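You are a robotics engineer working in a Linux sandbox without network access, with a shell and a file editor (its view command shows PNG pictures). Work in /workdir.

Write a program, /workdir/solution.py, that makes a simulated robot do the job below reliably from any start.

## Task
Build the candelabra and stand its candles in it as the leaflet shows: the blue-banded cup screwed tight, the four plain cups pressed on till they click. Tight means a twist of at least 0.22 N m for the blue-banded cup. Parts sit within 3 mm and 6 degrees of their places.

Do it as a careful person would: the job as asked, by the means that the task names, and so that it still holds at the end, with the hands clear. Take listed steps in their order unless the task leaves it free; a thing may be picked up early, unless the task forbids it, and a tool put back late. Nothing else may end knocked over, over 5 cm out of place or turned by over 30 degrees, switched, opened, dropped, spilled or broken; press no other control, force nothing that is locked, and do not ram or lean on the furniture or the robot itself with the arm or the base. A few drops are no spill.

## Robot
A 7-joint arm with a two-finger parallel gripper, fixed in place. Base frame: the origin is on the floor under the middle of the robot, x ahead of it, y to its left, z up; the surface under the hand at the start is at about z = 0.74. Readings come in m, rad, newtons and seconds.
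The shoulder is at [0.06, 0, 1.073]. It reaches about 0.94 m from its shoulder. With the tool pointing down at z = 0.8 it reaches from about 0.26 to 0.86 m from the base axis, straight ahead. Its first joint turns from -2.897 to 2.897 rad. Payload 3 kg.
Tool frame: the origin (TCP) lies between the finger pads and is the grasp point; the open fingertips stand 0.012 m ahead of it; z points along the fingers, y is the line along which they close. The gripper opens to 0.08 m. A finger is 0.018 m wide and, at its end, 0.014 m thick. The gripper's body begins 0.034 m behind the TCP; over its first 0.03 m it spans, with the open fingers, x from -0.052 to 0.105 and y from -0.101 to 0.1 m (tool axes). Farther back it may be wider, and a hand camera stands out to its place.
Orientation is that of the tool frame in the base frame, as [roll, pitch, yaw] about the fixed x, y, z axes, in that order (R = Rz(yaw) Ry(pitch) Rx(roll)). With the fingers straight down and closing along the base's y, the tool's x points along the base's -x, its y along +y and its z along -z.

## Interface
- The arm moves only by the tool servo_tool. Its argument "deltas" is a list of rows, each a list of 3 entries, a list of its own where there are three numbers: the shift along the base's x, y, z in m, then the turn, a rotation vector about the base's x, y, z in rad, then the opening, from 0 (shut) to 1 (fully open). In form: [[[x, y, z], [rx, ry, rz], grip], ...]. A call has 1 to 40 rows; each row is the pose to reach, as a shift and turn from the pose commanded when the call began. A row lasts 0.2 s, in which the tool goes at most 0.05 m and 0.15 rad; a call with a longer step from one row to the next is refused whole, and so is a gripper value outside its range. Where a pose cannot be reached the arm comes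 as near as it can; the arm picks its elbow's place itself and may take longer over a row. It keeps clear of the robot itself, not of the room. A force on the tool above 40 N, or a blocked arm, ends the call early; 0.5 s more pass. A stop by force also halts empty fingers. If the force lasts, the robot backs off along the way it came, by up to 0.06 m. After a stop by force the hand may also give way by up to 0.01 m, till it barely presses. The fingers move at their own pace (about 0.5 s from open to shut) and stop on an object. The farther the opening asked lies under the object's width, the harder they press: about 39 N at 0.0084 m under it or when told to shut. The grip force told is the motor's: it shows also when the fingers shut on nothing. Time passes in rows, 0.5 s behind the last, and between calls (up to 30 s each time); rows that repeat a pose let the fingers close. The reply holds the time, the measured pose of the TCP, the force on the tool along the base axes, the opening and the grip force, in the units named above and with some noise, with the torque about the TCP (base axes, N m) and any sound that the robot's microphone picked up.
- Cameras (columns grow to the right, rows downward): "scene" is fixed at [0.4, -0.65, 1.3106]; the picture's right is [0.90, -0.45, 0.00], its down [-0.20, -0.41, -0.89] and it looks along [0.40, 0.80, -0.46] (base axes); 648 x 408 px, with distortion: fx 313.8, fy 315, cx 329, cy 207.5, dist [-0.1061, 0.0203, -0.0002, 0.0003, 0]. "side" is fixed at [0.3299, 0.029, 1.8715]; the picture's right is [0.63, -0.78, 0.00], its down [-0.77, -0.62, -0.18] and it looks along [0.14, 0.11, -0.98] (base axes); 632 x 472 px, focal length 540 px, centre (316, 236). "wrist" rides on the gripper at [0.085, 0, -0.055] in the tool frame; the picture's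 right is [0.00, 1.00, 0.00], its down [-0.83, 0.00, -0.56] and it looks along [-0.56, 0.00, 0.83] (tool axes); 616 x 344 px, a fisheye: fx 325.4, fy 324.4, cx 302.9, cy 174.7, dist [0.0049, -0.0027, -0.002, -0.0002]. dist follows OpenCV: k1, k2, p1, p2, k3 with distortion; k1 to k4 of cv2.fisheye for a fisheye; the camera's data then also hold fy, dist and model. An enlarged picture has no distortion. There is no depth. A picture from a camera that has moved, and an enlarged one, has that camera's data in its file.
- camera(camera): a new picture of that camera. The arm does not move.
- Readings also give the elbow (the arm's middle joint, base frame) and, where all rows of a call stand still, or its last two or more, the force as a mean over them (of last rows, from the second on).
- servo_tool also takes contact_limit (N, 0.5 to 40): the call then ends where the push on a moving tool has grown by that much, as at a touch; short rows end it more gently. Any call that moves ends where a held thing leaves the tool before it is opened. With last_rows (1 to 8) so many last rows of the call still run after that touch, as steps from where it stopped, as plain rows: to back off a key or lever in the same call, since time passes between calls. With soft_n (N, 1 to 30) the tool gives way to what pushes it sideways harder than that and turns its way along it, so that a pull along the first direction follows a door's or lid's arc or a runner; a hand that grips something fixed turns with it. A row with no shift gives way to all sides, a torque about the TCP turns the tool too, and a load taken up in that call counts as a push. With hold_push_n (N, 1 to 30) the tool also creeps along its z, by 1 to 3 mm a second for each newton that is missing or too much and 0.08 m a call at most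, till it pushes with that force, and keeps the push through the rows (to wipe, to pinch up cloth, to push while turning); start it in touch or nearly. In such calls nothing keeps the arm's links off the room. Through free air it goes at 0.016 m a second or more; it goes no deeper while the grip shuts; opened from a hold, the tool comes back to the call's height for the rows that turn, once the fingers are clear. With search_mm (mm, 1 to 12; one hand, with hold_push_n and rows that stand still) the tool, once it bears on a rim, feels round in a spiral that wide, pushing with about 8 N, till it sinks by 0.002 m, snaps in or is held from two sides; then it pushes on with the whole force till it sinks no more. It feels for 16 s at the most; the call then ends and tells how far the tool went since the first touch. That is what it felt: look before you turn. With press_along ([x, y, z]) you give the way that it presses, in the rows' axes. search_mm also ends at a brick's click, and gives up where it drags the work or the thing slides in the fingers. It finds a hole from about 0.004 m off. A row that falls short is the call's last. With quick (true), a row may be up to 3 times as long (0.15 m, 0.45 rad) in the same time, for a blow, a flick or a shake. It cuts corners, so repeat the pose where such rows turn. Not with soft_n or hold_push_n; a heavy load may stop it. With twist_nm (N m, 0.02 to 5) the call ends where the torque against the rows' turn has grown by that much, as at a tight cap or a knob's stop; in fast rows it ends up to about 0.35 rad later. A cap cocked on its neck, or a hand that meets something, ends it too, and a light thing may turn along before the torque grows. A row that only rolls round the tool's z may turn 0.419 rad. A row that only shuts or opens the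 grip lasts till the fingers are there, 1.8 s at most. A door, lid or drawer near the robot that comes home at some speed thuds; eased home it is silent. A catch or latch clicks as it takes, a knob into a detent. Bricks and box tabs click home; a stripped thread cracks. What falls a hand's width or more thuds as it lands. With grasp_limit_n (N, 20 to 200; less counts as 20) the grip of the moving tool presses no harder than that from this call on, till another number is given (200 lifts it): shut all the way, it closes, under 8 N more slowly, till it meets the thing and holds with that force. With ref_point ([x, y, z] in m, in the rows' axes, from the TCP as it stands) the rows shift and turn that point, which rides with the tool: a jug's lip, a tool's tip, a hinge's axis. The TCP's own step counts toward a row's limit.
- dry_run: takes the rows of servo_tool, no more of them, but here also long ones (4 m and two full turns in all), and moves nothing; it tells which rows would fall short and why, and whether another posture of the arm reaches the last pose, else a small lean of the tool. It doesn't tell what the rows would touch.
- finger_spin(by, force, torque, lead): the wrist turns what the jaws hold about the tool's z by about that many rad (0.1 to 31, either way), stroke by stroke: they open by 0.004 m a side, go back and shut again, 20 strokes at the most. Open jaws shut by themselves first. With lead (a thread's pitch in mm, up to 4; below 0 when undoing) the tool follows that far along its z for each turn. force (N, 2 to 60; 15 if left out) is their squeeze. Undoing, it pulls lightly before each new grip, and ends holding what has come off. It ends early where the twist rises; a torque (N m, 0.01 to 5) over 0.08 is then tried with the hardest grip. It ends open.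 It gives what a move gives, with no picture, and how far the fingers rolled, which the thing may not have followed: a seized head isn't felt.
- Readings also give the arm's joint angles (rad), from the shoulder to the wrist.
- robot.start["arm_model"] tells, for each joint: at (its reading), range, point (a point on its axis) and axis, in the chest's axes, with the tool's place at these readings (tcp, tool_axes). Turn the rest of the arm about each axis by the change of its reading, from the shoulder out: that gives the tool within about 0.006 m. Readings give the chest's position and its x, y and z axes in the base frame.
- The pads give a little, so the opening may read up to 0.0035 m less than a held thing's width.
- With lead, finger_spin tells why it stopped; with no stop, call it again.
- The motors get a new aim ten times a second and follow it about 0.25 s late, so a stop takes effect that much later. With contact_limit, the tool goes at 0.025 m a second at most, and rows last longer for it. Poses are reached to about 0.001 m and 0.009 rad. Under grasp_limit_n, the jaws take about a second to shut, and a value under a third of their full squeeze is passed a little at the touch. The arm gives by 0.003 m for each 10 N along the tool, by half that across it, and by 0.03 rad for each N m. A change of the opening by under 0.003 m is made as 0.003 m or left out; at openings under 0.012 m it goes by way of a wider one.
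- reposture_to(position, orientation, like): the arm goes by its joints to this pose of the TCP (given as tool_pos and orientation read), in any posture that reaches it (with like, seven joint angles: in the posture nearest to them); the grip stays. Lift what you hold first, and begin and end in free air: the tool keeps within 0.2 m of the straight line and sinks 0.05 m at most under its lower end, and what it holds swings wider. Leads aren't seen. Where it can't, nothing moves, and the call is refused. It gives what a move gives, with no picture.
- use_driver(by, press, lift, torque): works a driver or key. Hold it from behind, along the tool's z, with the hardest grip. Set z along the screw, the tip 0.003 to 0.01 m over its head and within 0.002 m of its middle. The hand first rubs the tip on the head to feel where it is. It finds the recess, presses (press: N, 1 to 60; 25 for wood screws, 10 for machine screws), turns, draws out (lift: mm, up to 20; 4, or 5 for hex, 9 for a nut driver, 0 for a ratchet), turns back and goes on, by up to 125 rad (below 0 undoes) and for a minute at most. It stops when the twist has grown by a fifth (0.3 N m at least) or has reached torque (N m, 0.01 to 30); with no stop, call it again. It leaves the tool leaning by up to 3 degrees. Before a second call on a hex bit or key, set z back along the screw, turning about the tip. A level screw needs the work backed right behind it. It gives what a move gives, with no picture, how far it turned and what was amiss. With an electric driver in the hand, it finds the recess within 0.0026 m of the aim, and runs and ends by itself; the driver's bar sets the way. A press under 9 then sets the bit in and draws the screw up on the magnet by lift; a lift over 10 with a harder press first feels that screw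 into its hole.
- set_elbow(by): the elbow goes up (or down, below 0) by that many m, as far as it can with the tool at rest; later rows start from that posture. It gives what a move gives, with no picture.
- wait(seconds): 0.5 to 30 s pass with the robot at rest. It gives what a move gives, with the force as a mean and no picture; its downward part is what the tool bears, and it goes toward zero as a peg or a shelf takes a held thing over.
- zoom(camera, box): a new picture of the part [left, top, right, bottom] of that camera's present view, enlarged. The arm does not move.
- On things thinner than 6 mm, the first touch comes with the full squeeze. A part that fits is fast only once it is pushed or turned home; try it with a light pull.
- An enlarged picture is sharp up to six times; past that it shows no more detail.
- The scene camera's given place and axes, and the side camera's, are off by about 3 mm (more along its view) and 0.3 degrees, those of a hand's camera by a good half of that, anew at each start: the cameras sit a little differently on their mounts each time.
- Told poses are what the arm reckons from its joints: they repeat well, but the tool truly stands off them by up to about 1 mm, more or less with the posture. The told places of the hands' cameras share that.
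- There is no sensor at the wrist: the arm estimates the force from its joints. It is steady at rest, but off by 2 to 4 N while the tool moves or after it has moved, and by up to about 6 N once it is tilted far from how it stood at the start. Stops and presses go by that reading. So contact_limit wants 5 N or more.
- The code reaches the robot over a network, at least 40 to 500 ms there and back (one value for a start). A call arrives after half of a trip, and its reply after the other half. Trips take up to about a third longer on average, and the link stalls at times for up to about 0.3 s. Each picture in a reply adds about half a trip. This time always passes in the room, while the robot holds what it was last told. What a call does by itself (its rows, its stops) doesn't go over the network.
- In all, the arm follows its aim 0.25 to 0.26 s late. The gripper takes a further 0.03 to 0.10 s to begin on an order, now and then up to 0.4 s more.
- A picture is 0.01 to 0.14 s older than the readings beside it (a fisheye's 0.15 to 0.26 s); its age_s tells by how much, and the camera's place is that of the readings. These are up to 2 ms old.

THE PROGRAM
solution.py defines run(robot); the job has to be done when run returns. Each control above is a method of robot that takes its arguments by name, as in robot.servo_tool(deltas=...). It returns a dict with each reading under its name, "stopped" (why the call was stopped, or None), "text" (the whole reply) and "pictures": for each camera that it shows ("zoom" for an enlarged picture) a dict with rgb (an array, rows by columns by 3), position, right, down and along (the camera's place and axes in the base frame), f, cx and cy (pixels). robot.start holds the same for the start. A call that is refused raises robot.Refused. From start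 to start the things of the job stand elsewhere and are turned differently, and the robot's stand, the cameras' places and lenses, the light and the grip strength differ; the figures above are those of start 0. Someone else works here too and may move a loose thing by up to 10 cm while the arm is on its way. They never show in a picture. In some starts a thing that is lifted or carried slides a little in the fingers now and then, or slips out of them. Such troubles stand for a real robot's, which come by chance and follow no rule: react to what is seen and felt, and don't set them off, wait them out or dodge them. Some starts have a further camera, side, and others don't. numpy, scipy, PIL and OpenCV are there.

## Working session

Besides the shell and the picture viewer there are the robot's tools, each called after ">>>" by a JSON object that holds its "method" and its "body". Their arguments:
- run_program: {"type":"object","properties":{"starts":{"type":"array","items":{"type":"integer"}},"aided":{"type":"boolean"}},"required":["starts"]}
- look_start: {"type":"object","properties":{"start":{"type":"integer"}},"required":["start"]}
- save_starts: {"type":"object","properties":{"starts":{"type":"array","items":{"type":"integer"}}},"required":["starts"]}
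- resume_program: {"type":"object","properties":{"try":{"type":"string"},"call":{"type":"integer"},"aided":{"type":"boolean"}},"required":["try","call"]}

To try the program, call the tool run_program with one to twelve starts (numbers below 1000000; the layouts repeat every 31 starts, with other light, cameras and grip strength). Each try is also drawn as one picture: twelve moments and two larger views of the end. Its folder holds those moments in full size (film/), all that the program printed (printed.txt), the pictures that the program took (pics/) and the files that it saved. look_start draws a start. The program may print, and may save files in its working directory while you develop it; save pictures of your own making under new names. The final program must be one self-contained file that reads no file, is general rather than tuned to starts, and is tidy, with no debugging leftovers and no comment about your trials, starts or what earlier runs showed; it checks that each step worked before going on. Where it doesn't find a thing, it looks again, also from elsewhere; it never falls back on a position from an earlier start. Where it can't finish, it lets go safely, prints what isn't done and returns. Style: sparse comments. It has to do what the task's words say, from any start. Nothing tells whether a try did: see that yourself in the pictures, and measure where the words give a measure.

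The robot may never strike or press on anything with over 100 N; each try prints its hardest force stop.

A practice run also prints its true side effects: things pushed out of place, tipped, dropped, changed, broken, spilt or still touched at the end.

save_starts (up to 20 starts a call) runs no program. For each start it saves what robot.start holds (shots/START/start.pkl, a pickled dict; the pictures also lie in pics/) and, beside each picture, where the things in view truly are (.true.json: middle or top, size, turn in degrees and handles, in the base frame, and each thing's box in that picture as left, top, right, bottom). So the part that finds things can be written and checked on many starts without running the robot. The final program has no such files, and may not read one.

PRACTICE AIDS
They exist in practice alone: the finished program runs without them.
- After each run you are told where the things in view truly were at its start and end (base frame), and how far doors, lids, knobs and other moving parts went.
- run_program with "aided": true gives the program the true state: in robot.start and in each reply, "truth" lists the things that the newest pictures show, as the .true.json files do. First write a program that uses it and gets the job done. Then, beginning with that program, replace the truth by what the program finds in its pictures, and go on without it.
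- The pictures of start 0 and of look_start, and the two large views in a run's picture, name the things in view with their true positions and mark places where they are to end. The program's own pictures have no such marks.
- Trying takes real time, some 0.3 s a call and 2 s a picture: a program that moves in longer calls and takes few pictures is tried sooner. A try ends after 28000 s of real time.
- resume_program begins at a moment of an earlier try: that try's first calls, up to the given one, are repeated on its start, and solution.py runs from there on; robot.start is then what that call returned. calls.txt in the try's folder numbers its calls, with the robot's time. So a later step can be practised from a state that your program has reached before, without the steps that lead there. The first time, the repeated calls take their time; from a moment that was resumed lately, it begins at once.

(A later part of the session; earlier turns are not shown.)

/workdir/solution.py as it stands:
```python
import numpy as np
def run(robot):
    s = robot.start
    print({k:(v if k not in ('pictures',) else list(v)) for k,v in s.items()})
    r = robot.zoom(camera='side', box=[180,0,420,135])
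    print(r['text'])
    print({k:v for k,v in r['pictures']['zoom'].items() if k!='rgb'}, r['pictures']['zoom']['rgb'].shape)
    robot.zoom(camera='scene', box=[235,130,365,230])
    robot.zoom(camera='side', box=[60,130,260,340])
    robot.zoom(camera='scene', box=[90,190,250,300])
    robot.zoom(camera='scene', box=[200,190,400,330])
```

View /workdir/dev/m_side_0.png

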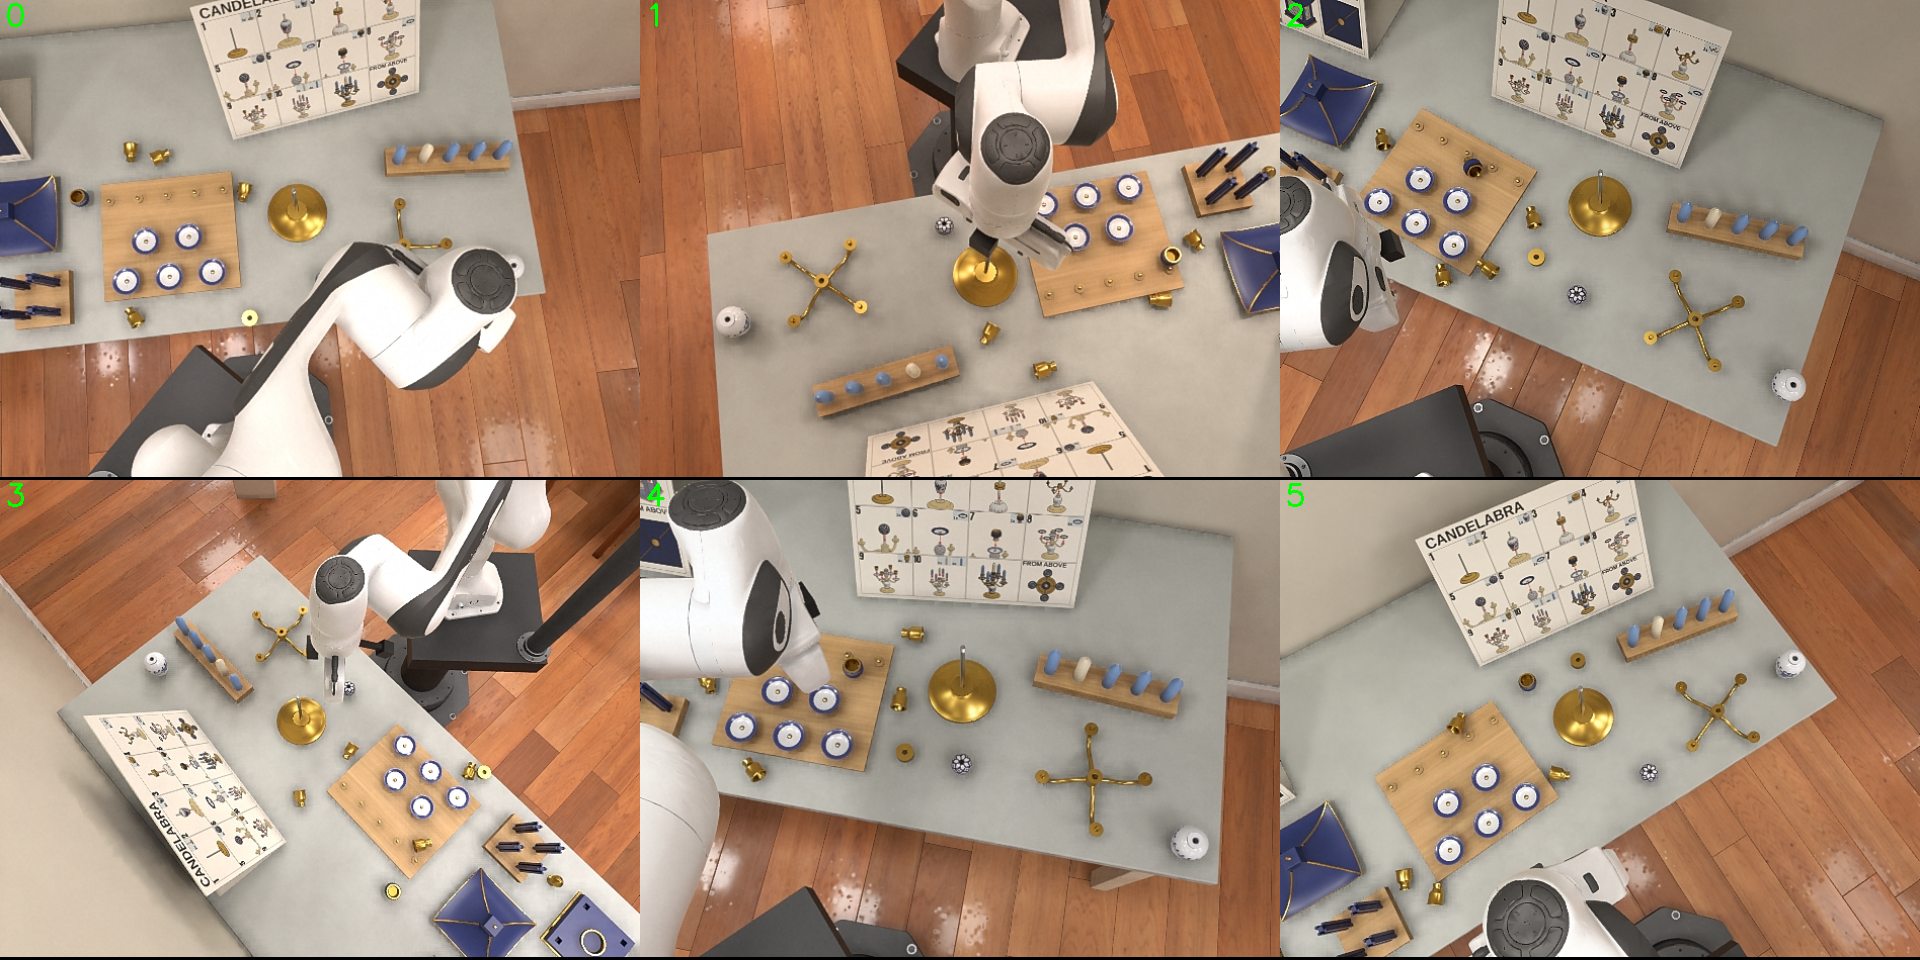

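View /workdir/dev/m_side_1.png

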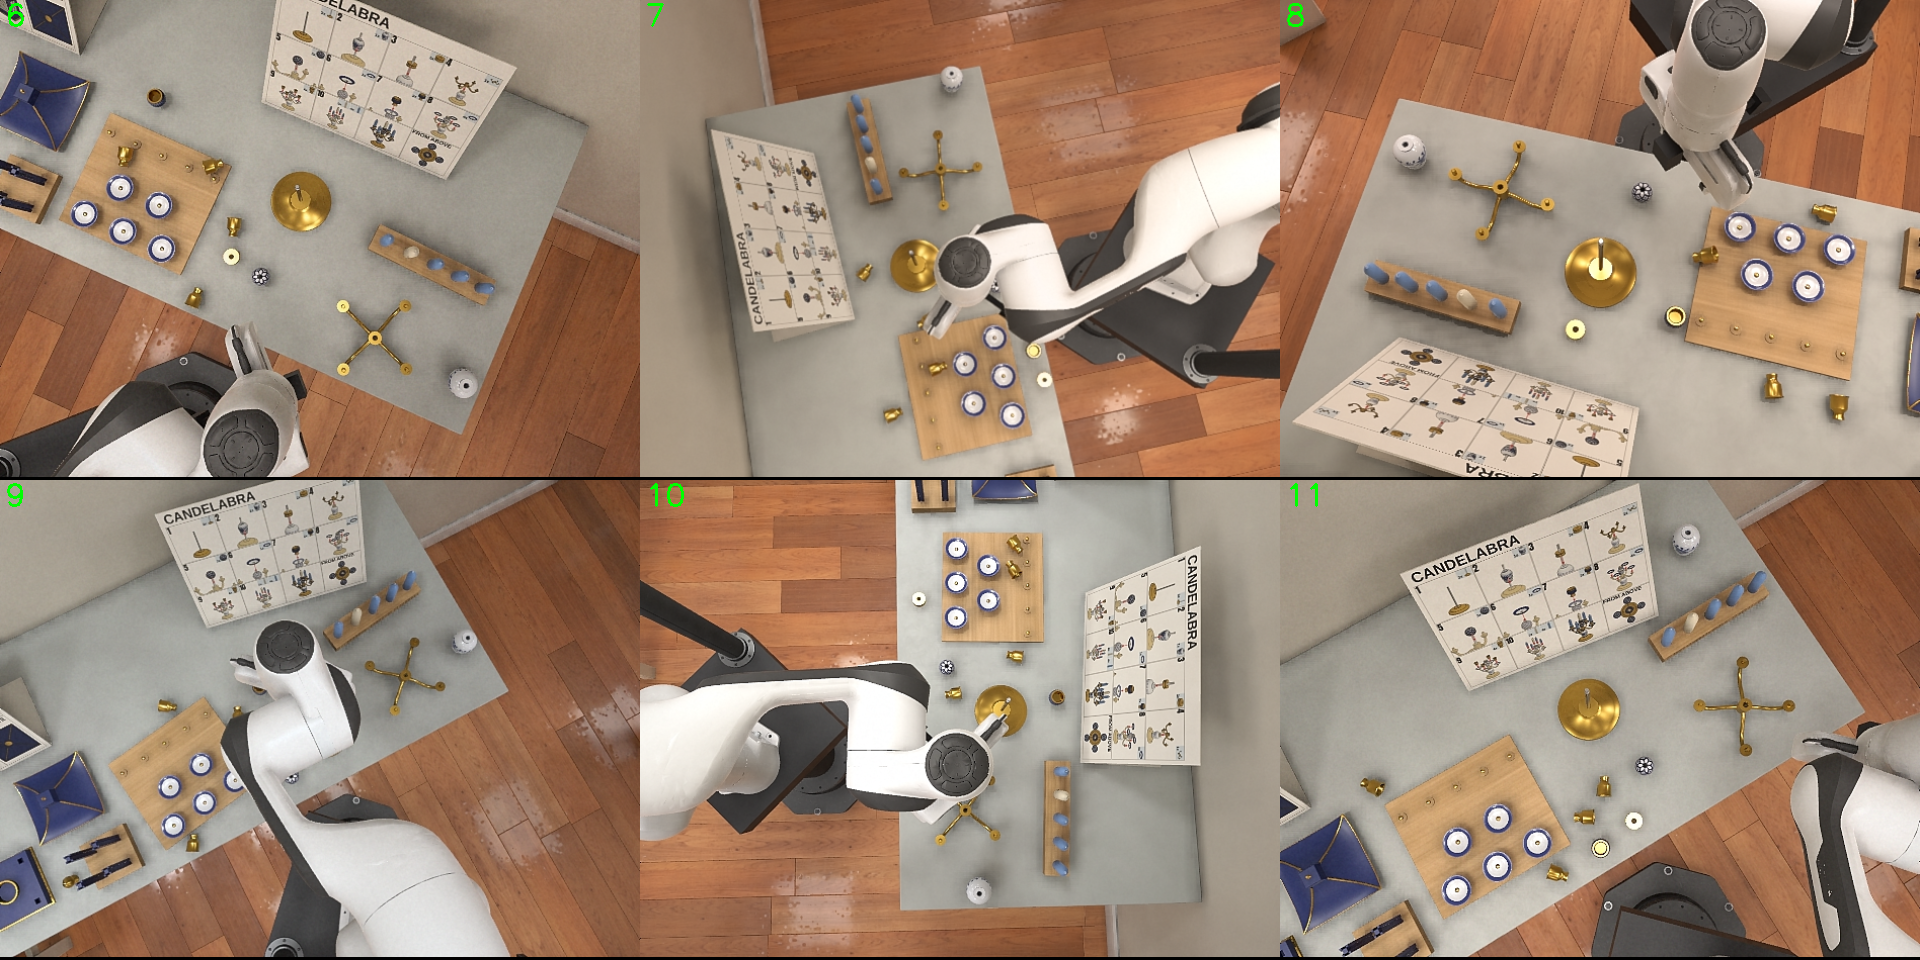

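View /workdir/dev/m_side_2.png

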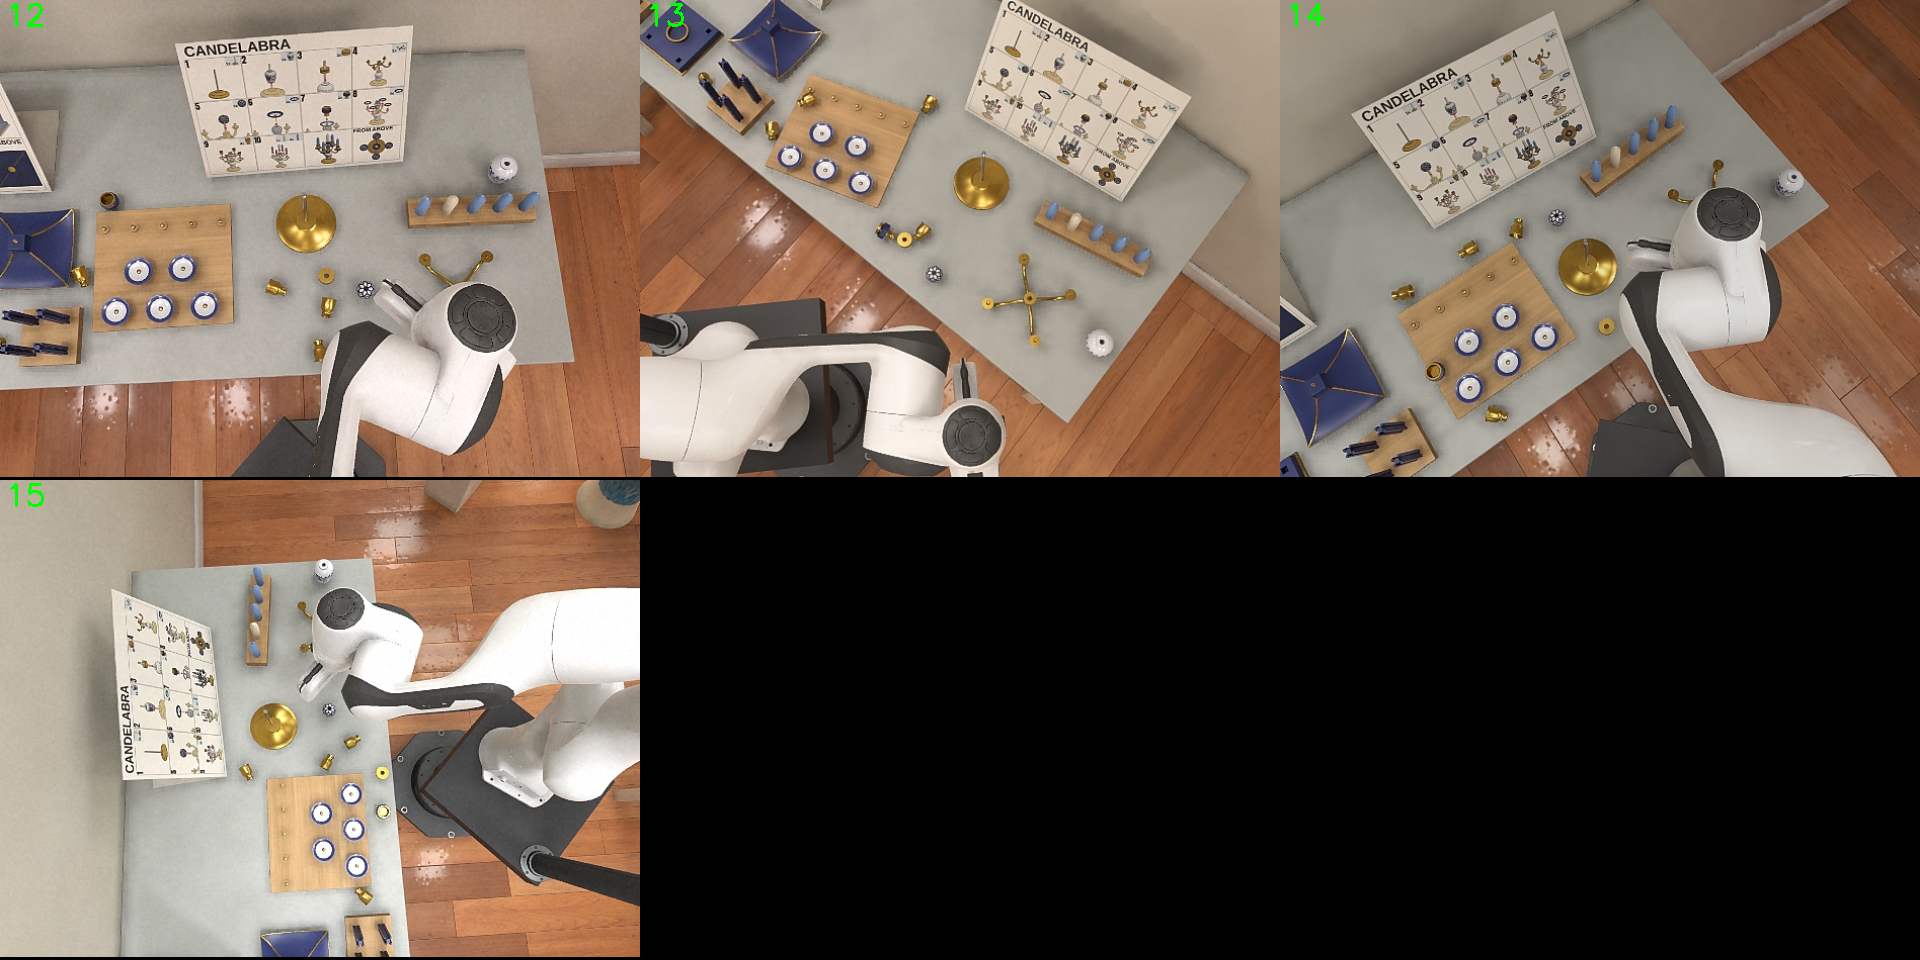

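```bash
cd /workdir; cat > dev/tr.py <<'EOF'
import json,glob,sys
for s in range(16):
    T={}
    for f in glob.glob(f'shots/{s}/pics/*.true.json'):
        for t in json.load(open(f))['things']:
            T[(t['name'],tuple(t['centre']))]=t
    print('---',s)
    for k in sorted(T):
        t=T[k]
        if t['name'] in('drip pan','blue taper candle') : continue
        print('  ',t['name'],t['centre'],t['size'],t['yaw'],t['tilt'],t['foot_top_z'],{k:v for k,v in t.items() if k not in('name','centre','size','yaw','tilt','foot_top_z','box')} or '')
EOF
python3 dev/tr.py | head -150
```

```text
--- 0
   brass collar [0.274, 0.164, 0.747] [0.032, 0.032, 0.014] -10.0 0 [0.74, 0.754] 
   candelabra foot [0.506, 0.229, 0.834] [0.126, 0.126, 0.189] 52.0 0 [0.74, 0.929] 
   china ball [0.428, 0.095, 0.756] [0.037, 0.037, 0.032] 6.0 0 [0.74, 0.772] 
   china stem [0.679, -0.179, 0.775] [0.054, 0.054, 0.07] -27.0 0 [0.74, 0.81] 
   cream taper candle [0.757, 0.093, 0.796] [0.021, 0.021, 0.1] -48.0 0 [0.746, 0.846] 
   four-armed branch [0.582, 0.012, 0.765] [0.2, 0.2, 0.052] -48.0 0 [0.739, 0.79] 
   plain brass cup [0.383, 0.588, 0.754] [0.031, 0.03, 0.038] 131.0 87 [0.738, 0.77] 
--- 1
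   brass collar [0.354, 0.209, 0.747] [0.032, 0.032, 0.014] 113.0 0 [0.74, 0.754] 
   candelabra foot [0.454, 0.297, 0.834] [0.126, 0.126, 0.189] -133.0 0 [0.74, 0.929] 
   china ball [0.42, 0.178, 0.756] [0.037, 0.037, 0.032] -80.0 0 [0.74, 0.772] 
   china stem [0.796, -0.032, 0.775] [0.054, 0.054, 0.07] -27.0 0 [0.74, 0.81] 
   cream taper candle [0.682, 0.293, 0.796] [0.021, 0.021, 0.1] -39.0 0 [0.746, 0.846] 
   four-armed branch [0.644, 0.055, 0.765] [0.2, 0.2, 0.052] 1.0 0 [0.739, 0.79] 
   plain brass cup [0.311, 0.599, 0.754] [0.031, 0.03, 0.038] -143.0 87 [0.738, 0.77] 
--- 2
   brass collar [0.384, 0.384, 0.747] [0.032, 0.032, 0.014] 120.0 0 [0.74, 0.754] 
   candelabra foot [0.537, 0.437, 0.834] [0.126, 0.126, 0.189] -7.0 0 [0.74, 0.929] 
   china ball [0.429, 0.285, 0.756] [0.037, 0.037, 0.032] 168.0 0 [0.74, 0.772] 
   china stem [0.716, -0.009, 0.775] [0.054, 0.054, 0.07] 73.0 0 [0.74, 0.81] 
   cream taper candle [0.716, 0.318, 0.796] [0.021, 0.021, 0.1] -35.0 0 [0.746, 0.846] 
   four-armed branch [0.612, 0.159, 0.765] [0.2, 0.2, 0.052] 0.0 0 [0.739, 0.79] 
   plain brass cup [0.405, 0.461, 0.754] [0.031, 0.03, 0.038] 172.0 87 [0.732, 0.776] 
--- 3
   brass collar [-0.004, 0.515, 0.747] [0.032, 0.032, 0.014] -138.0 0 [0.74, 0.754] 
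   candelabra foot [0.45, 0.397, 0.834] [0.126, 0.126, 0.189] -30.0 0 [0.74, 0.929] 
   china ball [0.333, 0.31, 0.756] [0.037, 0.037, 0.032] 43.0 0 [0.74, 0.772] 
   china stem [0.829, 0.267, 0.775] [0.054, 0.054, 0.07] -103.0 0 [0.74, 0.81] 
   cream taper candle [0.652, 0.282, 0.796] [0.021, 0.021, 0.1] -45.0 0 [0.746, 0.846] 
   four-armed branch [0.511, 0.167, 0.765] [0.2, 0.2, 0.052] -127.0 0 [0.739, 0.79] 
   plain brass cup [0.155, 0.691, 0.762] [0.031, 0.03, 0.038] 106.0 87 [0.746, 0.778] 
--- 4
   brass collar [0.425, 0.313, 0.747] [0.032, 0.032, 0.014] -119.0 0 [0.74, 0.754] 
   candelabra foot [0.577, 0.355, 0.834] [0.126, 0.126, 0.189] -47.0 0 [0.74, 0.929] 
   china ball [0.494, 0.237, 0.756] [0.037, 0.037, 0.032] -179.0 0 [0.74, 0.772] 
   china stem [0.722, -0.09, 0.775] [0.054, 0.054, 0.07] -51.0 0 [0.74, 0.81] 
   cream taper candle [0.761, 0.25, 0.796] [0.021, 0.021, 0.1] -49.0 0 [0.746, 0.846] 
   four-armed branch [0.664, 0.085, 0.765] [0.2, 0.2, 0.052] 144.0 0 [0.739, 0.79] 
   plain brass cup [0.19, 0.438, 0.754] [0.031, 0.03, 0.038] 8.0 87 [0.738, 0.77] 
--- 5
   brass collar [0.802, -0.166, 0.747] [0.032, 0.032, 0.014] 96.0 0 [0.74, 0.754] 
   candelabra foot [0.69, -0.112, 0.834] [0.126, 0.126, 0.189] -168.0 0 [0.74, 0.929] 
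   china ball [0.518, -0.162, 0.756] [0.037, 0.037, 0.032] 16.0 0 [0.74, 0.772] 
   china stem [0.553, -0.53, 0.775] [0.054, 0.054, 0.07] -20.0 0 [0.74, 0.81] 
   cream taper candle [0.76, -0.334, 0.796] [0.021, 0.021, 0.1] -99.0 0 [0.746, 0.846] 
   four-armed branch [0.549, -0.344, 0.765] [0.2, 0.2, 0.052] 111.0 0 [0.739, 0.79] 
   plain brass cup [0.59, 0.344, 0.754] [0.031, 0.03, 0.038] 67.0 87 [0.738, 0.77] 
--- 6
   brass collar [0.425, 0.405, 0.747] [0.032, 0.032, 0.014] -71.0 0 [0.74, 0.754] 
   candelabra foot [0.6, 0.462, 0.834] [0.126, 0.126, 0.189] 105.0 0 [0.74, 0.929] 
   china ball [0.468, 0.345, 0.756] [0.037, 0.037, 0.032] 47.0 0 [0.74, 0.772] 
   china stem [0.766, 0.006, 0.775] [0.054, 0.054, 0.07] 0.0 0 [0.74, 0.81] 
   cream taper candle [0.764, 0.282, 0.796] [0.021, 0.021, 0.1] -47.0 0 [0.746, 0.846] 
   four-armed branch [0.637, 0.149, 0.765] [0.2, 0.2, 0.052] -156.0 0 [0.739, 0.79] 
   plain brass cup [0.293, 0.677, 0.762] [0.031, 0.03, 0.038] 150.0 87 [0.746, 0.778] 
--- 7
   brass collar [0.119, 0.399, 0.747] [0.032, 0.032, 0.014] -65.0 0 [0.74, 0.754] 
   candelabra foot [0.506, 0.34, 0.834] [0.126, 0.126, 0.189] -115.0 0 [0.74, 0.929] 
   china ball [0.325, 0.278, 0.756] [0.037, 0.037, 0.032] -44.0 0 [0.74, 0.772] 
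   china stem [0.69, -0.086, 0.775] [0.054, 0.054, 0.07] -89.0 0 [0.74, 0.81] 
   cream taper candle [0.72, 0.207, 0.796] [0.021, 0.021, 0.1] -43.0 0 [0.746, 0.846] 
   four-armed branch [0.585, 0.12, 0.765] [0.2, 0.2, 0.052] -52.0 0 [0.739, 0.79] 
   plain brass cup [0.36, 0.647, 0.754] [0.031, 0.03, 0.038] 146.0 87 [0.738, 0.77] 
--- 8
   brass collar [0.6, 0.391, 0.747] [0.032, 0.032, 0.014] -44.0 0 [0.74, 0.754] 
   candelabra foot [0.511, 0.325, 0.834] [0.126, 0.126, 0.189] -59.0 0 [0.74, 0.929] 
   china ball [0.372, 0.24, 0.756] [0.037, 0.037, 0.032] 142.0 0 [0.74, 0.772] 
   china stem [0.691, -0.036, 0.775] [0.054, 0.054, 0.07] -141.0 0 [0.74, 0.81] 
   cream taper candle [0.729, 0.264, 0.796] [0.021, 0.021, 0.1] -47.0 0 [0.746, 0.846] 
   four-armed branch [0.586, 0.111, 0.765] [0.2, 0.2, 0.052] 129.0 0 [0.739, 0.79] 
   plain brass cup [0.114, 0.439, 0.754] [0.031, 0.03, 0.038] -140.0 87 [0.738, 0.77] 
--- 9
   brass collar [0.459, 0.408, 0.747] [0.032, 0.032, 0.014] -167.0 0 [0.74, 0.754] 
   candelabra foot [0.358, 0.235, 0.834] [0.126, 0.126, 0.189] 144.0 0 [0.74, 0.929] 
   china ball [0.232, 0.278, 0.756] [0.037, 0.037, 0.032] -85.0 0 [0.74, 0.772] 
   china stem [0.663, -0.024, 0.775] [0.054, 0.054, 0.07] -33.0 0 [0.74, 0.81] 
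   cream taper candle [0.637, 0.241, 0.796] [0.021, 0.021, 0.1] -37.0 0 [0.746, 0.846] 
   four-armed branch [0.541, 0.088, 0.765] [0.2, 0.2, 0.052] 0.0 0 [0.739, 0.79] 
   plain brass cup [0.335, 0.446, 0.754] [0.031, 0.03, 0.038] 116.0 87 [0.738, 0.77] 
--- 10
   brass collar [0.072, 0.567, 0.747] [0.032, 0.032, 0.014] 157.0 0 [0.74, 0.754] 
   candelabra foot [0.406, 0.504, 0.834] [0.126, 0.126, 0.189] -125.0 0 [0.74, 0.929] 
   china ball [0.24, 0.49, 0.756] [0.037, 0.037, 0.032] -15.0 0 [0.74, 0.772] 
   china stem [0.647, 0.169, 0.775] [0.054, 0.054, 0.07] -58.0 0 [0.74, 0.81] 
   cream taper candle [0.635, 0.449, 0.796] [0.021, 0.021, 0.1] -48.0 0 [0.746, 0.846] 
   four-armed branch [0.504, 0.276, 0.765] [0.2, 0.2, 0.052] 3.0 0 [0.739, 0.79] 
   plain brass cup [0.339, 0.623, 0.754] [0.031, 0.03, 0.038] 122.0 87 [0.738, 0.77] 
--- 11
   brass collar [0.334, 0.234, 0.747] [0.032, 0.032, 0.014] 180.0 0 [0.74, 0.754] 
   candelabra foot [0.528, 0.374, 0.834] [0.126, 0.126, 0.189] 61.0 0 [0.74, 0.929] 
   china ball [0.443, 0.239, 0.756] [0.037, 0.037, 0.032] -165.0 0 [0.74, 0.772] 
   china stem [0.915, 0.267, 0.775] [0.054, 0.054, 0.07] -99.0 0 [0.74, 0.81] 
   cream taper candle [0.735, 0.219, 0.796] [0.021, 0.021, 0.1] -43.0 0 [0.746, 0.846] 
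   four-armed branch [0.605, 0.077, 0.765] [0.2, 0.2, 0.052] 104.0 0 [0.739, 0.79] 
   plain brass cup [0.201, 0.351, 0.754] [0.031, 0.03, 0.038] 177.0 87 [0.738, 0.77] 
--- 12
   brass collar [0.423, 0.338, 0.747] [0.032, 0.032, 0.014] -1.0 0 [0.74, 0.754] 
   candelabra foot [0.478, 0.445, 0.834] [0.126, 0.126, 0.189] -59.0 0 [0.74, 0.929] 
   china ball [0.453, 0.26, 0.756] [0.037, 0.037, 0.032] -116.0 0 [0.74, 0.772] 
   china stem [0.831, 0.216, 0.775] [0.054, 0.054, 0.07] -15.0 0 [0.74, 0.81] 
   cream taper candle [0.687, 0.246, 0.796] [0.021, 0.021, 0.1] -45.0 0 [0.746, 0.846] 
   four-armed branch [0.576, 0.124, 0.765] [0.2, 0.2, 0.052] 0.0 0 [0.739, 0.79] 
   plain brass cup [0.336, 0.393, 0.754] [0.031, 0.03, 0.038] -159.0 87 [0.738, 0.77] 
--- 13
   brass collar [0.359, 0.323, 0.747] [0.032, 0.032, 0.014] 121.0 0 [0.74, 0.754] 
   candelabra foot [0.542, 0.439, 0.834] [0.126, 0.126, 0.189] 85.0 0 [0.74, 0.929] 
   china ball [0.416, 0.238, 0.756] [0.037, 0.037, 0.032] -144.0 0 [0.74, 0.772] 
   china stem [0.743, 0.051, 0.775] [0.054, 0.054, 0.07] -50.0 0 [0.74, 0.81] 
   cream taper candle [0.726, 0.311, 0.796] [0.021, 0.021, 0.1] -34.0 0 [0.746, 0.846] 
   four-armed branch [0.612, 0.159, 0.765] [0.2, 0.2, 0.052] 0.0 0 [0.739, 0.79] 
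   plain brass cup [0.44, 0.639, 0.754] [0.031, 0.03, 0.038] 144.0 87 [0.738, 0.77] 
--- 14
   brass collar [0.343, 0.234, 0.747] [0.032, 0.032, 0.014] 98.0 0 [0.74, 0.754] 
   candelabra foot [0.462, 0.296, 0.834] [0.126, 0.126, 0.189] 20.0 0 [0.74, 0.929] 
   china ball [0.555, 0.381, 0.756] [0.037, 0.037, 0.032] -13.0 0 [0.74, 0.772] 
   china stem [0.717, -0.102, 0.775] [0.054, 0.054, 0.07] -36.0 0 [0.74, 0.81] 
   cream taper candle [0.699, 0.279, 0.796] [0.021, 0.021, 0.1] -41.0 0 [0.746, 0.846] 
   four-armed branch [0.647, 0.053, 0.765] [0.2, 0.2, 0.052] 0.0 0 [0.739, 0.79] 
   plain brass cup [0.136, 0.413, 0.754] [0.031, 0.03, 0.038] -179.0 87 [0.738, 0.77] 
--- 15
   brass collar [0.273, 0.256, 0.747] [0.032, 0.032, 0.014] 86.0 0 [0.74, 0.754] 
   candelabra foot [0.569, 0.352, 0.834] [0.126, 0.126, 0.189] -140.0 0 [0.74, 0.929] 
   china ball [0.486, 0.222, 0.756] [0.037, 0.037, 0.032] 134.0 0 [0.74, 0.772] 
   china stem [0.758, -0.064, 0.775] [0.054, 0.054, 0.07] -59.0 0 [0.74, 0.81] 
   cream taper candle [0.769, 0.198, 0.796] [0.021, 0.021, 0.1] -50.0 0 [0.746, 0.846] 
   four-armed branch [0.647, 0.053, 0.765] [0.2, 0.2, 0.052] 0.0 0 [0.739, 0.79] 
   plain brass cup [0.118, 0.516, 0.755] [0.031, 0.03, 0.038] -87.0 90 [0.739, 0.771] 
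```

```bash
cd /workdir; pip list 2>/dev/null; which gcc g++ cc clang; cat > dev/lib0.py <<'EOF'
import numpy as np, cv2, time, pickle
from scipy.spatial.transform import Rotation as Rot
np.set_printoptions(precision=4, suppress=True, linewidth=160)
Z=np.array([0,0,1.])
def unit(v):
    v=np.asarray(v,float); return v/np.linalg.norm(v)
def rotv(v): return Rot.from_rotvec(v).as_matrix()
def logv(R): return Rot.from_matrix(R).as_rotvec()
def pose_of(r): return np.array(r['tool_pos']), Rot.from_euler('xyz',r['orientation']).as_matrix()
DOWN=np.diag([-1.,1,-1])
def toolR(az,tilt=0.):
    # az: heading of -x tool axis; tilt>0 leans z toward heading (camera goes under), <0 camera on top
    return rotv(Z*az)@rotv([0,-tilt,0])@DOWN
class Arm:
    def __init__(s,robot):
        s.robot=robot; s.r=robot.start; s.p,s.R=pose_of(s.r); s.g=1.
    def move(s,p=None,R=None,g=None,v=0.04,w=0.12,hold=0,**kw):
        p=s.p if p is None else np.array(p,float); R=s.R if R is None else R
        if g is not None: s.g=g
        d=p-s.p; rv=logv(R@s.R.T)
        n=max(1,int(np.ceil(max(np.linalg.norm(d)/v,np.linalg.norm(rv)/w))))
        if n+hold>40:
            s.move(s.p+d/2,rotv(rv/2)@s.R,v=v,w=w,**kw); return s.move(p,R,v=v,w=w,hold=hold,**kw)
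        rows=[[(d*(i+1)/n).tolist(),(rv*(i+1)/n).tolist(),float(s.g)] for i in range(n)]
        rows+= [rows[-1]]*hold
        s.r=s.robot.servo_tool(deltas=rows,**kw)
        s.p,s.R=p,R
        mp,mR=pose_of(s.r)
        if s.r['stopped'] or np.linalg.norm(mp-p)>0.006:
            print('STOP',s.r['stopped'],'|',s.r['text'].replace('\n',' ; ')); s.p,s.R=mp,mR
        return s.r
    def show(s,tag=''):
        mp,mR=pose_of(s.r)
        print(tag,'t',s.r['time'],'p',mp,'err',(mp-s.p)*1e3,logv(mR@s.R.T)*1e3,'F',s.r['contact_force'],'T',s.r['torque'],'w',s.r['width'],s.r['grip_force'],'q',s.r['joint angles'])
def cam_pose(target,dist,az,tilt):
    R=toolR(az,tilt)
    along=R@np.array([-0.562,0,0.827])
    c=np.array(target)-along*dist
    return c-R@np.array([0.085,0,-0.055]),R
EOF
cat dev/lib0.py > solution.py; cat >> solution.py <<'EOF'
def run(robot):
    a=Arm(robot)
    t=time.time()
    a.move([0.48,-0.06,1.12]); a.show(); print(a.r['text'],list(a.r),list(a.r.get('pictures',{})),time.time()-t)
    az=np.radians(43)
    p,R=cam_pose([0.70,0.44,0.86],0.33,az,0.35)
    a.move([p[0],p[1],1.12],R); a.show()
    a.move(p,R); a.show()
    t=time.time();r=robot.camera(camera='wrist'); print(time.time()-t, r['text'], [x['name'] for x in r['truth']])
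    t=time.time();r=robot.zoom(camera='wrist',box=[100,20,500,244]); print(time.time()-t, r['text'],{k:v for k,v in r['pictures']['zoom'].items() if k!='rgb'})
    for b in ([100,20,310,137],[290,20,500,137],[100,127,310,244],[290,127,500,244]):
        robot.zoom(camera='wrist',box=b)
    robot.camera(camera='scene')
    p,R=cam_pose([0.30,0.45,0.75],0.30,az,-0.4)
    a.move([a.p[0],a.p[1],1.12]);a.move([p[0],p[1],1.12],R);a.move(p,R); a.show()
    r=robot.camera(camera='wrist')
    for x in r['truth']: print(x)
    print(robot.dry_run(deltas=[[[0.6,0,0],[0,0,0],1]])['text'])
EOF
```

```text
which: no gcc in (/usr/local/sbin:/usr/local/bin:/usr/sbin:/usr/bin:/sbin:/bin)
which: no g++ in (/usr/local/sbin:/usr/local/bin:/usr/sbin:/usr/bin:/sbin:/bin)
which: no cc in (/usr/local/sbin:/usr/local/bin:/usr/sbin:/usr/bin:/sbin:/bin)
which: no clang in (/usr/local/sbin:/usr/local/bin:/usr/sbin:/usr/bin:/sbin:/bin)
```

>>> {"method": "run_program", "body": {"starts": [0], "aided": true}}

```text
start 0: the program ran to its end; ended at 13 s after 15 calls; force stops 0; side effects: none; picture: runs/003_start0/film.png
truly, at the start (base frame, m): candelabra foot middle [0.506, 0.229, 0.834], turned 52.0 degrees; china stem middle [0.679, -0.179, 0.775], turned -27.0 degrees; brass collar middle [0.274, 0.164, 0.747], turned -10.0 degrees; four-armed branch middle [0.582, 0.012, 0.765], turned -48.0 degrees; china ball middle [0.428, 0.095, 0.756], turned 6.0 degrees; drip pan middle [0.175, 0.404, 0.765], turned -45.0 degrees; blue taper candle middle [0.793, 0.054, 0.796], turned -48.0 degrees; drip pan middle [0.237, 0.343, 0.765], turned -45.0 degrees; blue taper candle middle [0.828, 0.014, 0.796], turned -48.0 degrees; drip pan middle [0.298, 0.281, 0.765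], turned -45.0 degrees; blue taper candle middle [0.863, -0.025, 0.796], turned -48.0 degrees; drip pan middle [0.261, 0.429, 0.765], turned -45.0 degrees; blue taper candle middle [0.722, 0.133, 0.796], turned -48.0 degrees; drip pan middle [0.323, 0.367, 0.765], turned -45.0 degrees; cream taper candle middle [0.757, 0.093, 0.796], turned -48.0 degrees; plain brass cup middle [0.383, 0.588, 0.754], turned 131.0 degrees
truly, at the end (base frame, m): candelabra foot middle [0.506, 0.229, 0.834], turned 52.0 degrees; china stem middle [0.679, -0.179, 0.775], turned -27.0 degrees; brass collar middle [0.274, 0.164, 0.747], turned -10.0 degrees; four-armed branch middle [0.582, 0.012, 0.765], turned -48.0 degrees; china ball middle [0.428, 0.095, 0.756], turned 6.0 degrees; drip pan middle [0.175, 0.404, 0.765], turned -45.0 degrees; blue taper candle middle [0.793, 0.054, 0.796], turned -48.0 degrees; drip pan middle [0.237, 0.343, 0.765], turned -45.0 degrees; blue taper candle middle [0.828, 0.014, 0.796], turned -48.0 degrees; drip pan middle [0.298, 0.281, 0.765], turned -45.0 degrees; blue taper candle middle [0.863, -0.025, 0.796], turned -48.0 degrees; drip pan middle [0.261, 0.429, 0.765], turned -45.0 degrees; blue taper candle middle [0.722, 0.133, 0.796], turned -48.0 degrees; drip pan middle [0.323, 0.367, 0.765], turned -45.0 degrees; cream taper candle middle [0.757, 0.093, 0.796], turned -48.0 degrees; plain brass cup middle [0.383, 0.588, 0.754], turned 131.0 degrees
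] T [-0.16, 0.09, 0.0] w 0.08 0.1 q [0.525, 0.269, 0.545, 2.018, -0.009, 1.272, 0.333]
{'name': 'candelabra foot', 'centre': [0.506, 0.229, 0.834], 'size': [0.126, 0.126, 0.189], 'yaw': 52.0, 'tilt': 0, 'foot_top_z': [0.74, 0.929]}
{'name': 'china stem', 'centre': [0.679, -0.179, 0.775], 'size': [0.054, 0.054, 0.07], 'yaw': -27.0, 'tilt': 0, 'foot_top_z': [0.74, 0.81]}
{'name': 'brass collar', 'centre': [0.274, 0.164, 0.747], 'size': [0.032, 0.032, 0.014], 'yaw': -10.0, 'tilt': 0, 'foot_top_z': [0.74, 0.754]}
{'name': 'four-armed branch', 'centre': [0.582, 0.012, 0.765], 'size': [0.2, 0.2, 0.052], 'yaw': -48.0, 'tilt': 0, 'foot_top_z': [0.739, 0.79]}
{'name': 'china ball', 'centre': [0.428, 0.095, 0.756], 'size': [0.037, 0.037, 0.032], 'yaw': 6.0, 'tilt': 0, 'foot_top_z': [0.74, 0.772]}
{'name': 'drip pan', 'centre': [0.175, 0.404, 0.765], 'size': [0.056, 0.053, 0.01], 'yaw': -45.0, 'tilt': 0, 'foot_top_z': [0.76, 0.77]}
{'name': 'blue taper candle', 'centre': [0.793, 0.054, 0.796], 'size': [0.021, 0.021, 0.1], 'yaw': -48.0, 'tilt': 0, 'foot_top_z': [0.746, 0.846]}
{'name': 'drip pan', 'centre': [0.237, 0.343, 0.765], 'size': [0.056, 0.053, 0.01], 'yaw': -45.0, 'tilt': 0, 'foot_top_z': [0.76, 0.77]}
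{'name': 'blue taper candle', 'centre': [0.828, 0.014, 0.796], 'size': [0.021, 0.021, 0.1], 'yaw': -48.0, 'tilt': 0, 'foot_top_z': [0.746, 0.846]}
{'name': 'drip pan', 'centre': [0.298, 0.281, 0.765], 'size': [0.056, 0.053, 0.01], 'yaw': -45.0, 'tilt': 0, 'foot_top_z': [0.76, 0.77]}
{'name': 'blue taper candle', 'centre': [0.863, -0.025, 0.796], 'size': [0.021, 0.021, 0.1], 'yaw': -48.0, 'tilt': 0, 'foot_top_z': [0.746, 0.846]}
{'name': 'drip pan', 'centre': [0.261, 0.429, 0.765], 'size': [0.056, 0.053, 0.01], 'yaw': -45.0, 'tilt': 0, 'foot_top_z': [0.76, 0.77]}
{'name': 'blue taper candle', 'centre': [0.722, 0.133, 0.796], 'size': [0.021, 0.021, 0.1], 'yaw': -48.0, 'tilt': 0, 'foot_top_z': [0.746, 0.846]}
{'name': 'drip pan', 'centre': [0.323, 0.367, 0.765], 'size': [0.056, 0.053, 0.01], 'yaw': -45.0, 'tilt': 0, 'foot_top_z': [0.76, 0.77]}
{'name': 'cream taper candle', 'centre': [0.757, 0.093, 0.796], 'size': [0.021, 0.021, 0.1], 'yaw': -48.0, 'tilt': 0, 'foot_top_z': [0.746, 0.846]}
{'name': 'plain brass cup', 'centre': [0.383, 0.588, 0.754], 'size': [0.031, 0.03, 0.038], 'yaw': 131.0, 'tilt': 87, 'foot_top_z': [0.738, 0.77]}
would fall short: row 1 (row 1: the arm is stretched; short by 0.287 m and 0.0 rad; no clear posture reaches the last pose from here)
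```

```bash
cd /workdir; grep -v "^{'name" runs/003_start0/printed.txt; ls runs/003_start0/pics; cat runs/003_start0/calls.txt; python3 -c "
import cv2,scipy,numpy,PIL;print(cv2.__version__,scipy.__version__,numpy.__version__,PIL.__version__, hasattr(cv2,'dnn'),hasattr(cv2,'ml'))
import pkgutil;print([m.name for m in pkgutil.iter_modules() if 'site-packages' in str(m.module_finder)])"
```

```text
 t 1.2 p [ 0.4802 -0.0603  1.1206] err [ 0.2 -0.3  0.6] [-0.0022 -2.      1.    ] F [-0.4, 0.8, -1.7] T [-0.06, -0.04, -0.15] w 0.08 0.0 q [-0.127, -0.41, -0.014, 2.367, -0.005, 1.183, -0.136]
time: 1.2
tool_pos: [0.4802, -0.0603, 1.1206]
orientation: [-3.141, 0.0, 3.141]
contact_force: [-0.4, 0.8, -1.7]
torque: [-0.06, -0.04, -0.15]
width: 0.08
grip_force: 0.0
joint angles: [-0.127, -0.41, -0.014, 2.367, -0.005, 1.183, -0.136]
elbow: [0.01, 0.005, 1.3961]
joints allow a turn about the tool's z of: [3.142, -4.363]
chest position: [0.0002, -0.0001, 1.073]
chest axes: [[1.0, 0.0, 0.0], [0.0, 1.0, 0.0], [0.0, 0.0, 1.0]] ['stopped', 'text', 'time', 'tool_pos', 'orientation', 'contact_force', 'torque', 'width', 'grip_force', 'joint angles', 'elbow', "joints allow a turn about the tool's z of", 'chest position', 'chest axes', 'truth', 'pictures'] [] 0.3482811450958252
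 t 4.2 p [0.5759 0.3252 1.1203] err [-0.4352  0.5193  0.3   ] [1.7835 3.0353 3.3313] F [1.5, -0.2, -1.4] T [0.05, 0.1, -0.11] w 0.08 0.1 q [0.246, -0.012, 0.302, 2.061, 0.113, 0.752, -0.274]
 t 5.4 p [0.5761 0.3245 1.0306] err [-0.2352 -0.1807  0.3488] [3.1481 1.5732 3.3347] F [1.8, -0.4, -2.0] T [0.16, 0.2, -0.03] w 0.08 0.0 q [0.253, 0.094, 0.304, 2.182, 0.089, 0.529, -0.272]
0.9312553405761719 taken ['candelabra foot', 'china stem', 'brass collar', 'four-armed branch', 'china ball', 'drip pan', 'blue taper candle', 'drip pan', 'blue taper candle', 'drip pan', 'blue taper candle', 'drip pan', 'blue taper candle', 'drip pan', 'cream taper candle', 'plain brass cup']
0.6302945613861084 1.22 times; it has an f, cx and cy of its own {'position': array([0.5049, 0.2579, 1.0517]), 'right': array([-0.6838,  0.7296,  0.0025]), 'down': array([0.427 , 0.3975, 0.8122]), 'along': array([ 0.5917,  0.5565, -0.5834]), 'f': 396.7, 'cx': 313.9, 'cy': 378.1, 'age_s': 0.208}
 t 12.3 p [0.299  0.4489 0.9604] err [ 0.3194  0.1303 -0.0123] [ 1.0549  3.7186 -1.3013] F [0.8, -0.6, 0.6] T [-0.16, 0.09, 0.0] w 0.08 0.1 q [0.525, 0.269, 0.545, 2.018, -0.009, 1.272, 0.333]
would fall short: row 1 (row 1: the arm is stretched; short by 0.287 m and 0.0 rad; no clear posture reaches the last pose from here)
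000_scene.json
000_scene.png
000_side.json
000_side.png
000_wrist.json
000_wrist.png
005_wrist.json
005_wrist.png
006_zoom.json
006_zoom.png
007_zoom.json
007_zoom.png
008_zoom.json
008_zoom.png
009_zoom.json
009_zoom.png
010_zoom.json
010_zoom.png
011_scene.json
011_scene.png
016_wrist.json
016_wrist.png
1 1.2 s servo_tool
2 4.2 s servo_tool
3 5.4 s servo_tool
4 5.6 s camera
5 5.8 s zoom
6 6.1 s zoom
7 6.3 s zoom
8 6.5 s zoom
9 6.8 s zoom
10 7.0 s camera
11 8.4 s servo_tool
12 10.8 s servo_tool
13 12.3 s servo_tool
14 12.4 s camera
15 12.7 s dry_run
4.12.0 1.16.1 2.3.5 12.3.0 True True
['OpenGL', 'PIL', 'absl', 'etils', 'fsspec', 'glfw', 'importlib_resources', 'mujoco', 'numpy', 'scipy', 'typing_extensions', 'zipp']
```

View /workdir/runs/003_start0/pics/005_wrist.png

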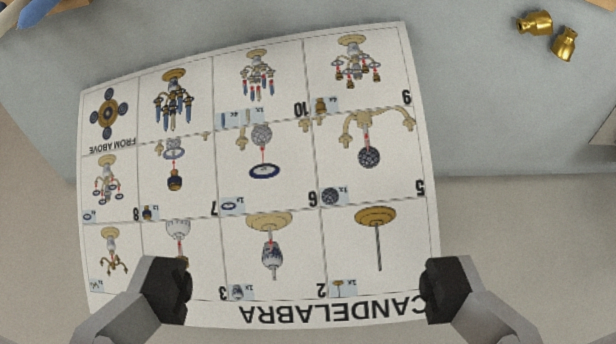

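```bash
cd /workdir; cat > dev/tile.py <<'EOF'
import sys,cv2,numpy as np,os
out=sys.argv[1]; nc=int(sys.argv[2]); fs=sys.argv[3:]
sc=float(os.environ.get('SC',1))
ims=[cv2.imread(f) for f in fs]
ims=[cv2.resize(i,None,fx=sc,fy=sc,interpolation=cv2.INTER_AREA if sc<1 else cv2.INTER_CUBIC) for i in ims]
H=max(i.shape[0] for i in ims); W=max(i.shape[1] for i in ims)
nr=(len(ims)+nc-1)//nc
c=np.zeros((H*nr,W*nc,3),np.uint8)
for k,i in enumerate(ims):
    i=i.copy(); cv2.putText(i,os.path.basename(fs[k])[:-4],(3,14),0,0.5,(0,255,0),1)
    c[k//nc*H:k//nc*H+i.shape[0],k%nc*W:k%nc*W+i.shape[1]]=i
cv2.imwrite(out,c)
EOF
P=runs/003_start0/pics; python3 dev/tile.py dev/t.png 2 $P/007_zoom.png $P/008_zoom.png $P/009_zoom.png $P/010_zoom.png $P/011_scene.png $P/016_wrist.png; cat $P/00[5-8]*.json
```

```text
{"position": [0.5049, 0.2578, 1.0518], "right": [-0.6839, 0.7296, 0.0025], "down": [0.4269, 0.3974, 0.8123], "along": [0.5917, 0.5565, -0.5832], "f": 325.4, "cx": 302.9, "cy": 174.7, "fy": 324.4, "dist": [0.0049, -0.0027, -0.002, -0.0002], "model": "fisheye", "age_s": 0.213}{"position": [0.5049, 0.2579, 1.0517], "right": [-0.6838, 0.7296, 0.0025], "down": [0.427, 0.3975, 0.8122], "along": [0.5917, 0.5565, -0.5834], "f": 396.7, "cx": 313.9, "cy": 378.1, "age_s": 0.208}{"position": [0.5049, 0.2579, 1.0517], "right": [-0.6838, 0.7296, 0.0026], "down": [0.4272, 0.3975, 0.8121], "along": [0.5916, 0.5564, -0.5835], "f": 755.5, "cx": 597.9, "cy": 580.5, "age_s": 0.201}{"position": [0.5049, 0.2579, 1.0517], "right": [-0.6838, 0.7297, 0.0026], "down": [0.4272, 0.3975, 0.8121], "along": [0.5916, 0.5564, -0.5836], "f": 766.0, "cx": 32.7, "cy": 582.1, "age_s": 0.197}
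```

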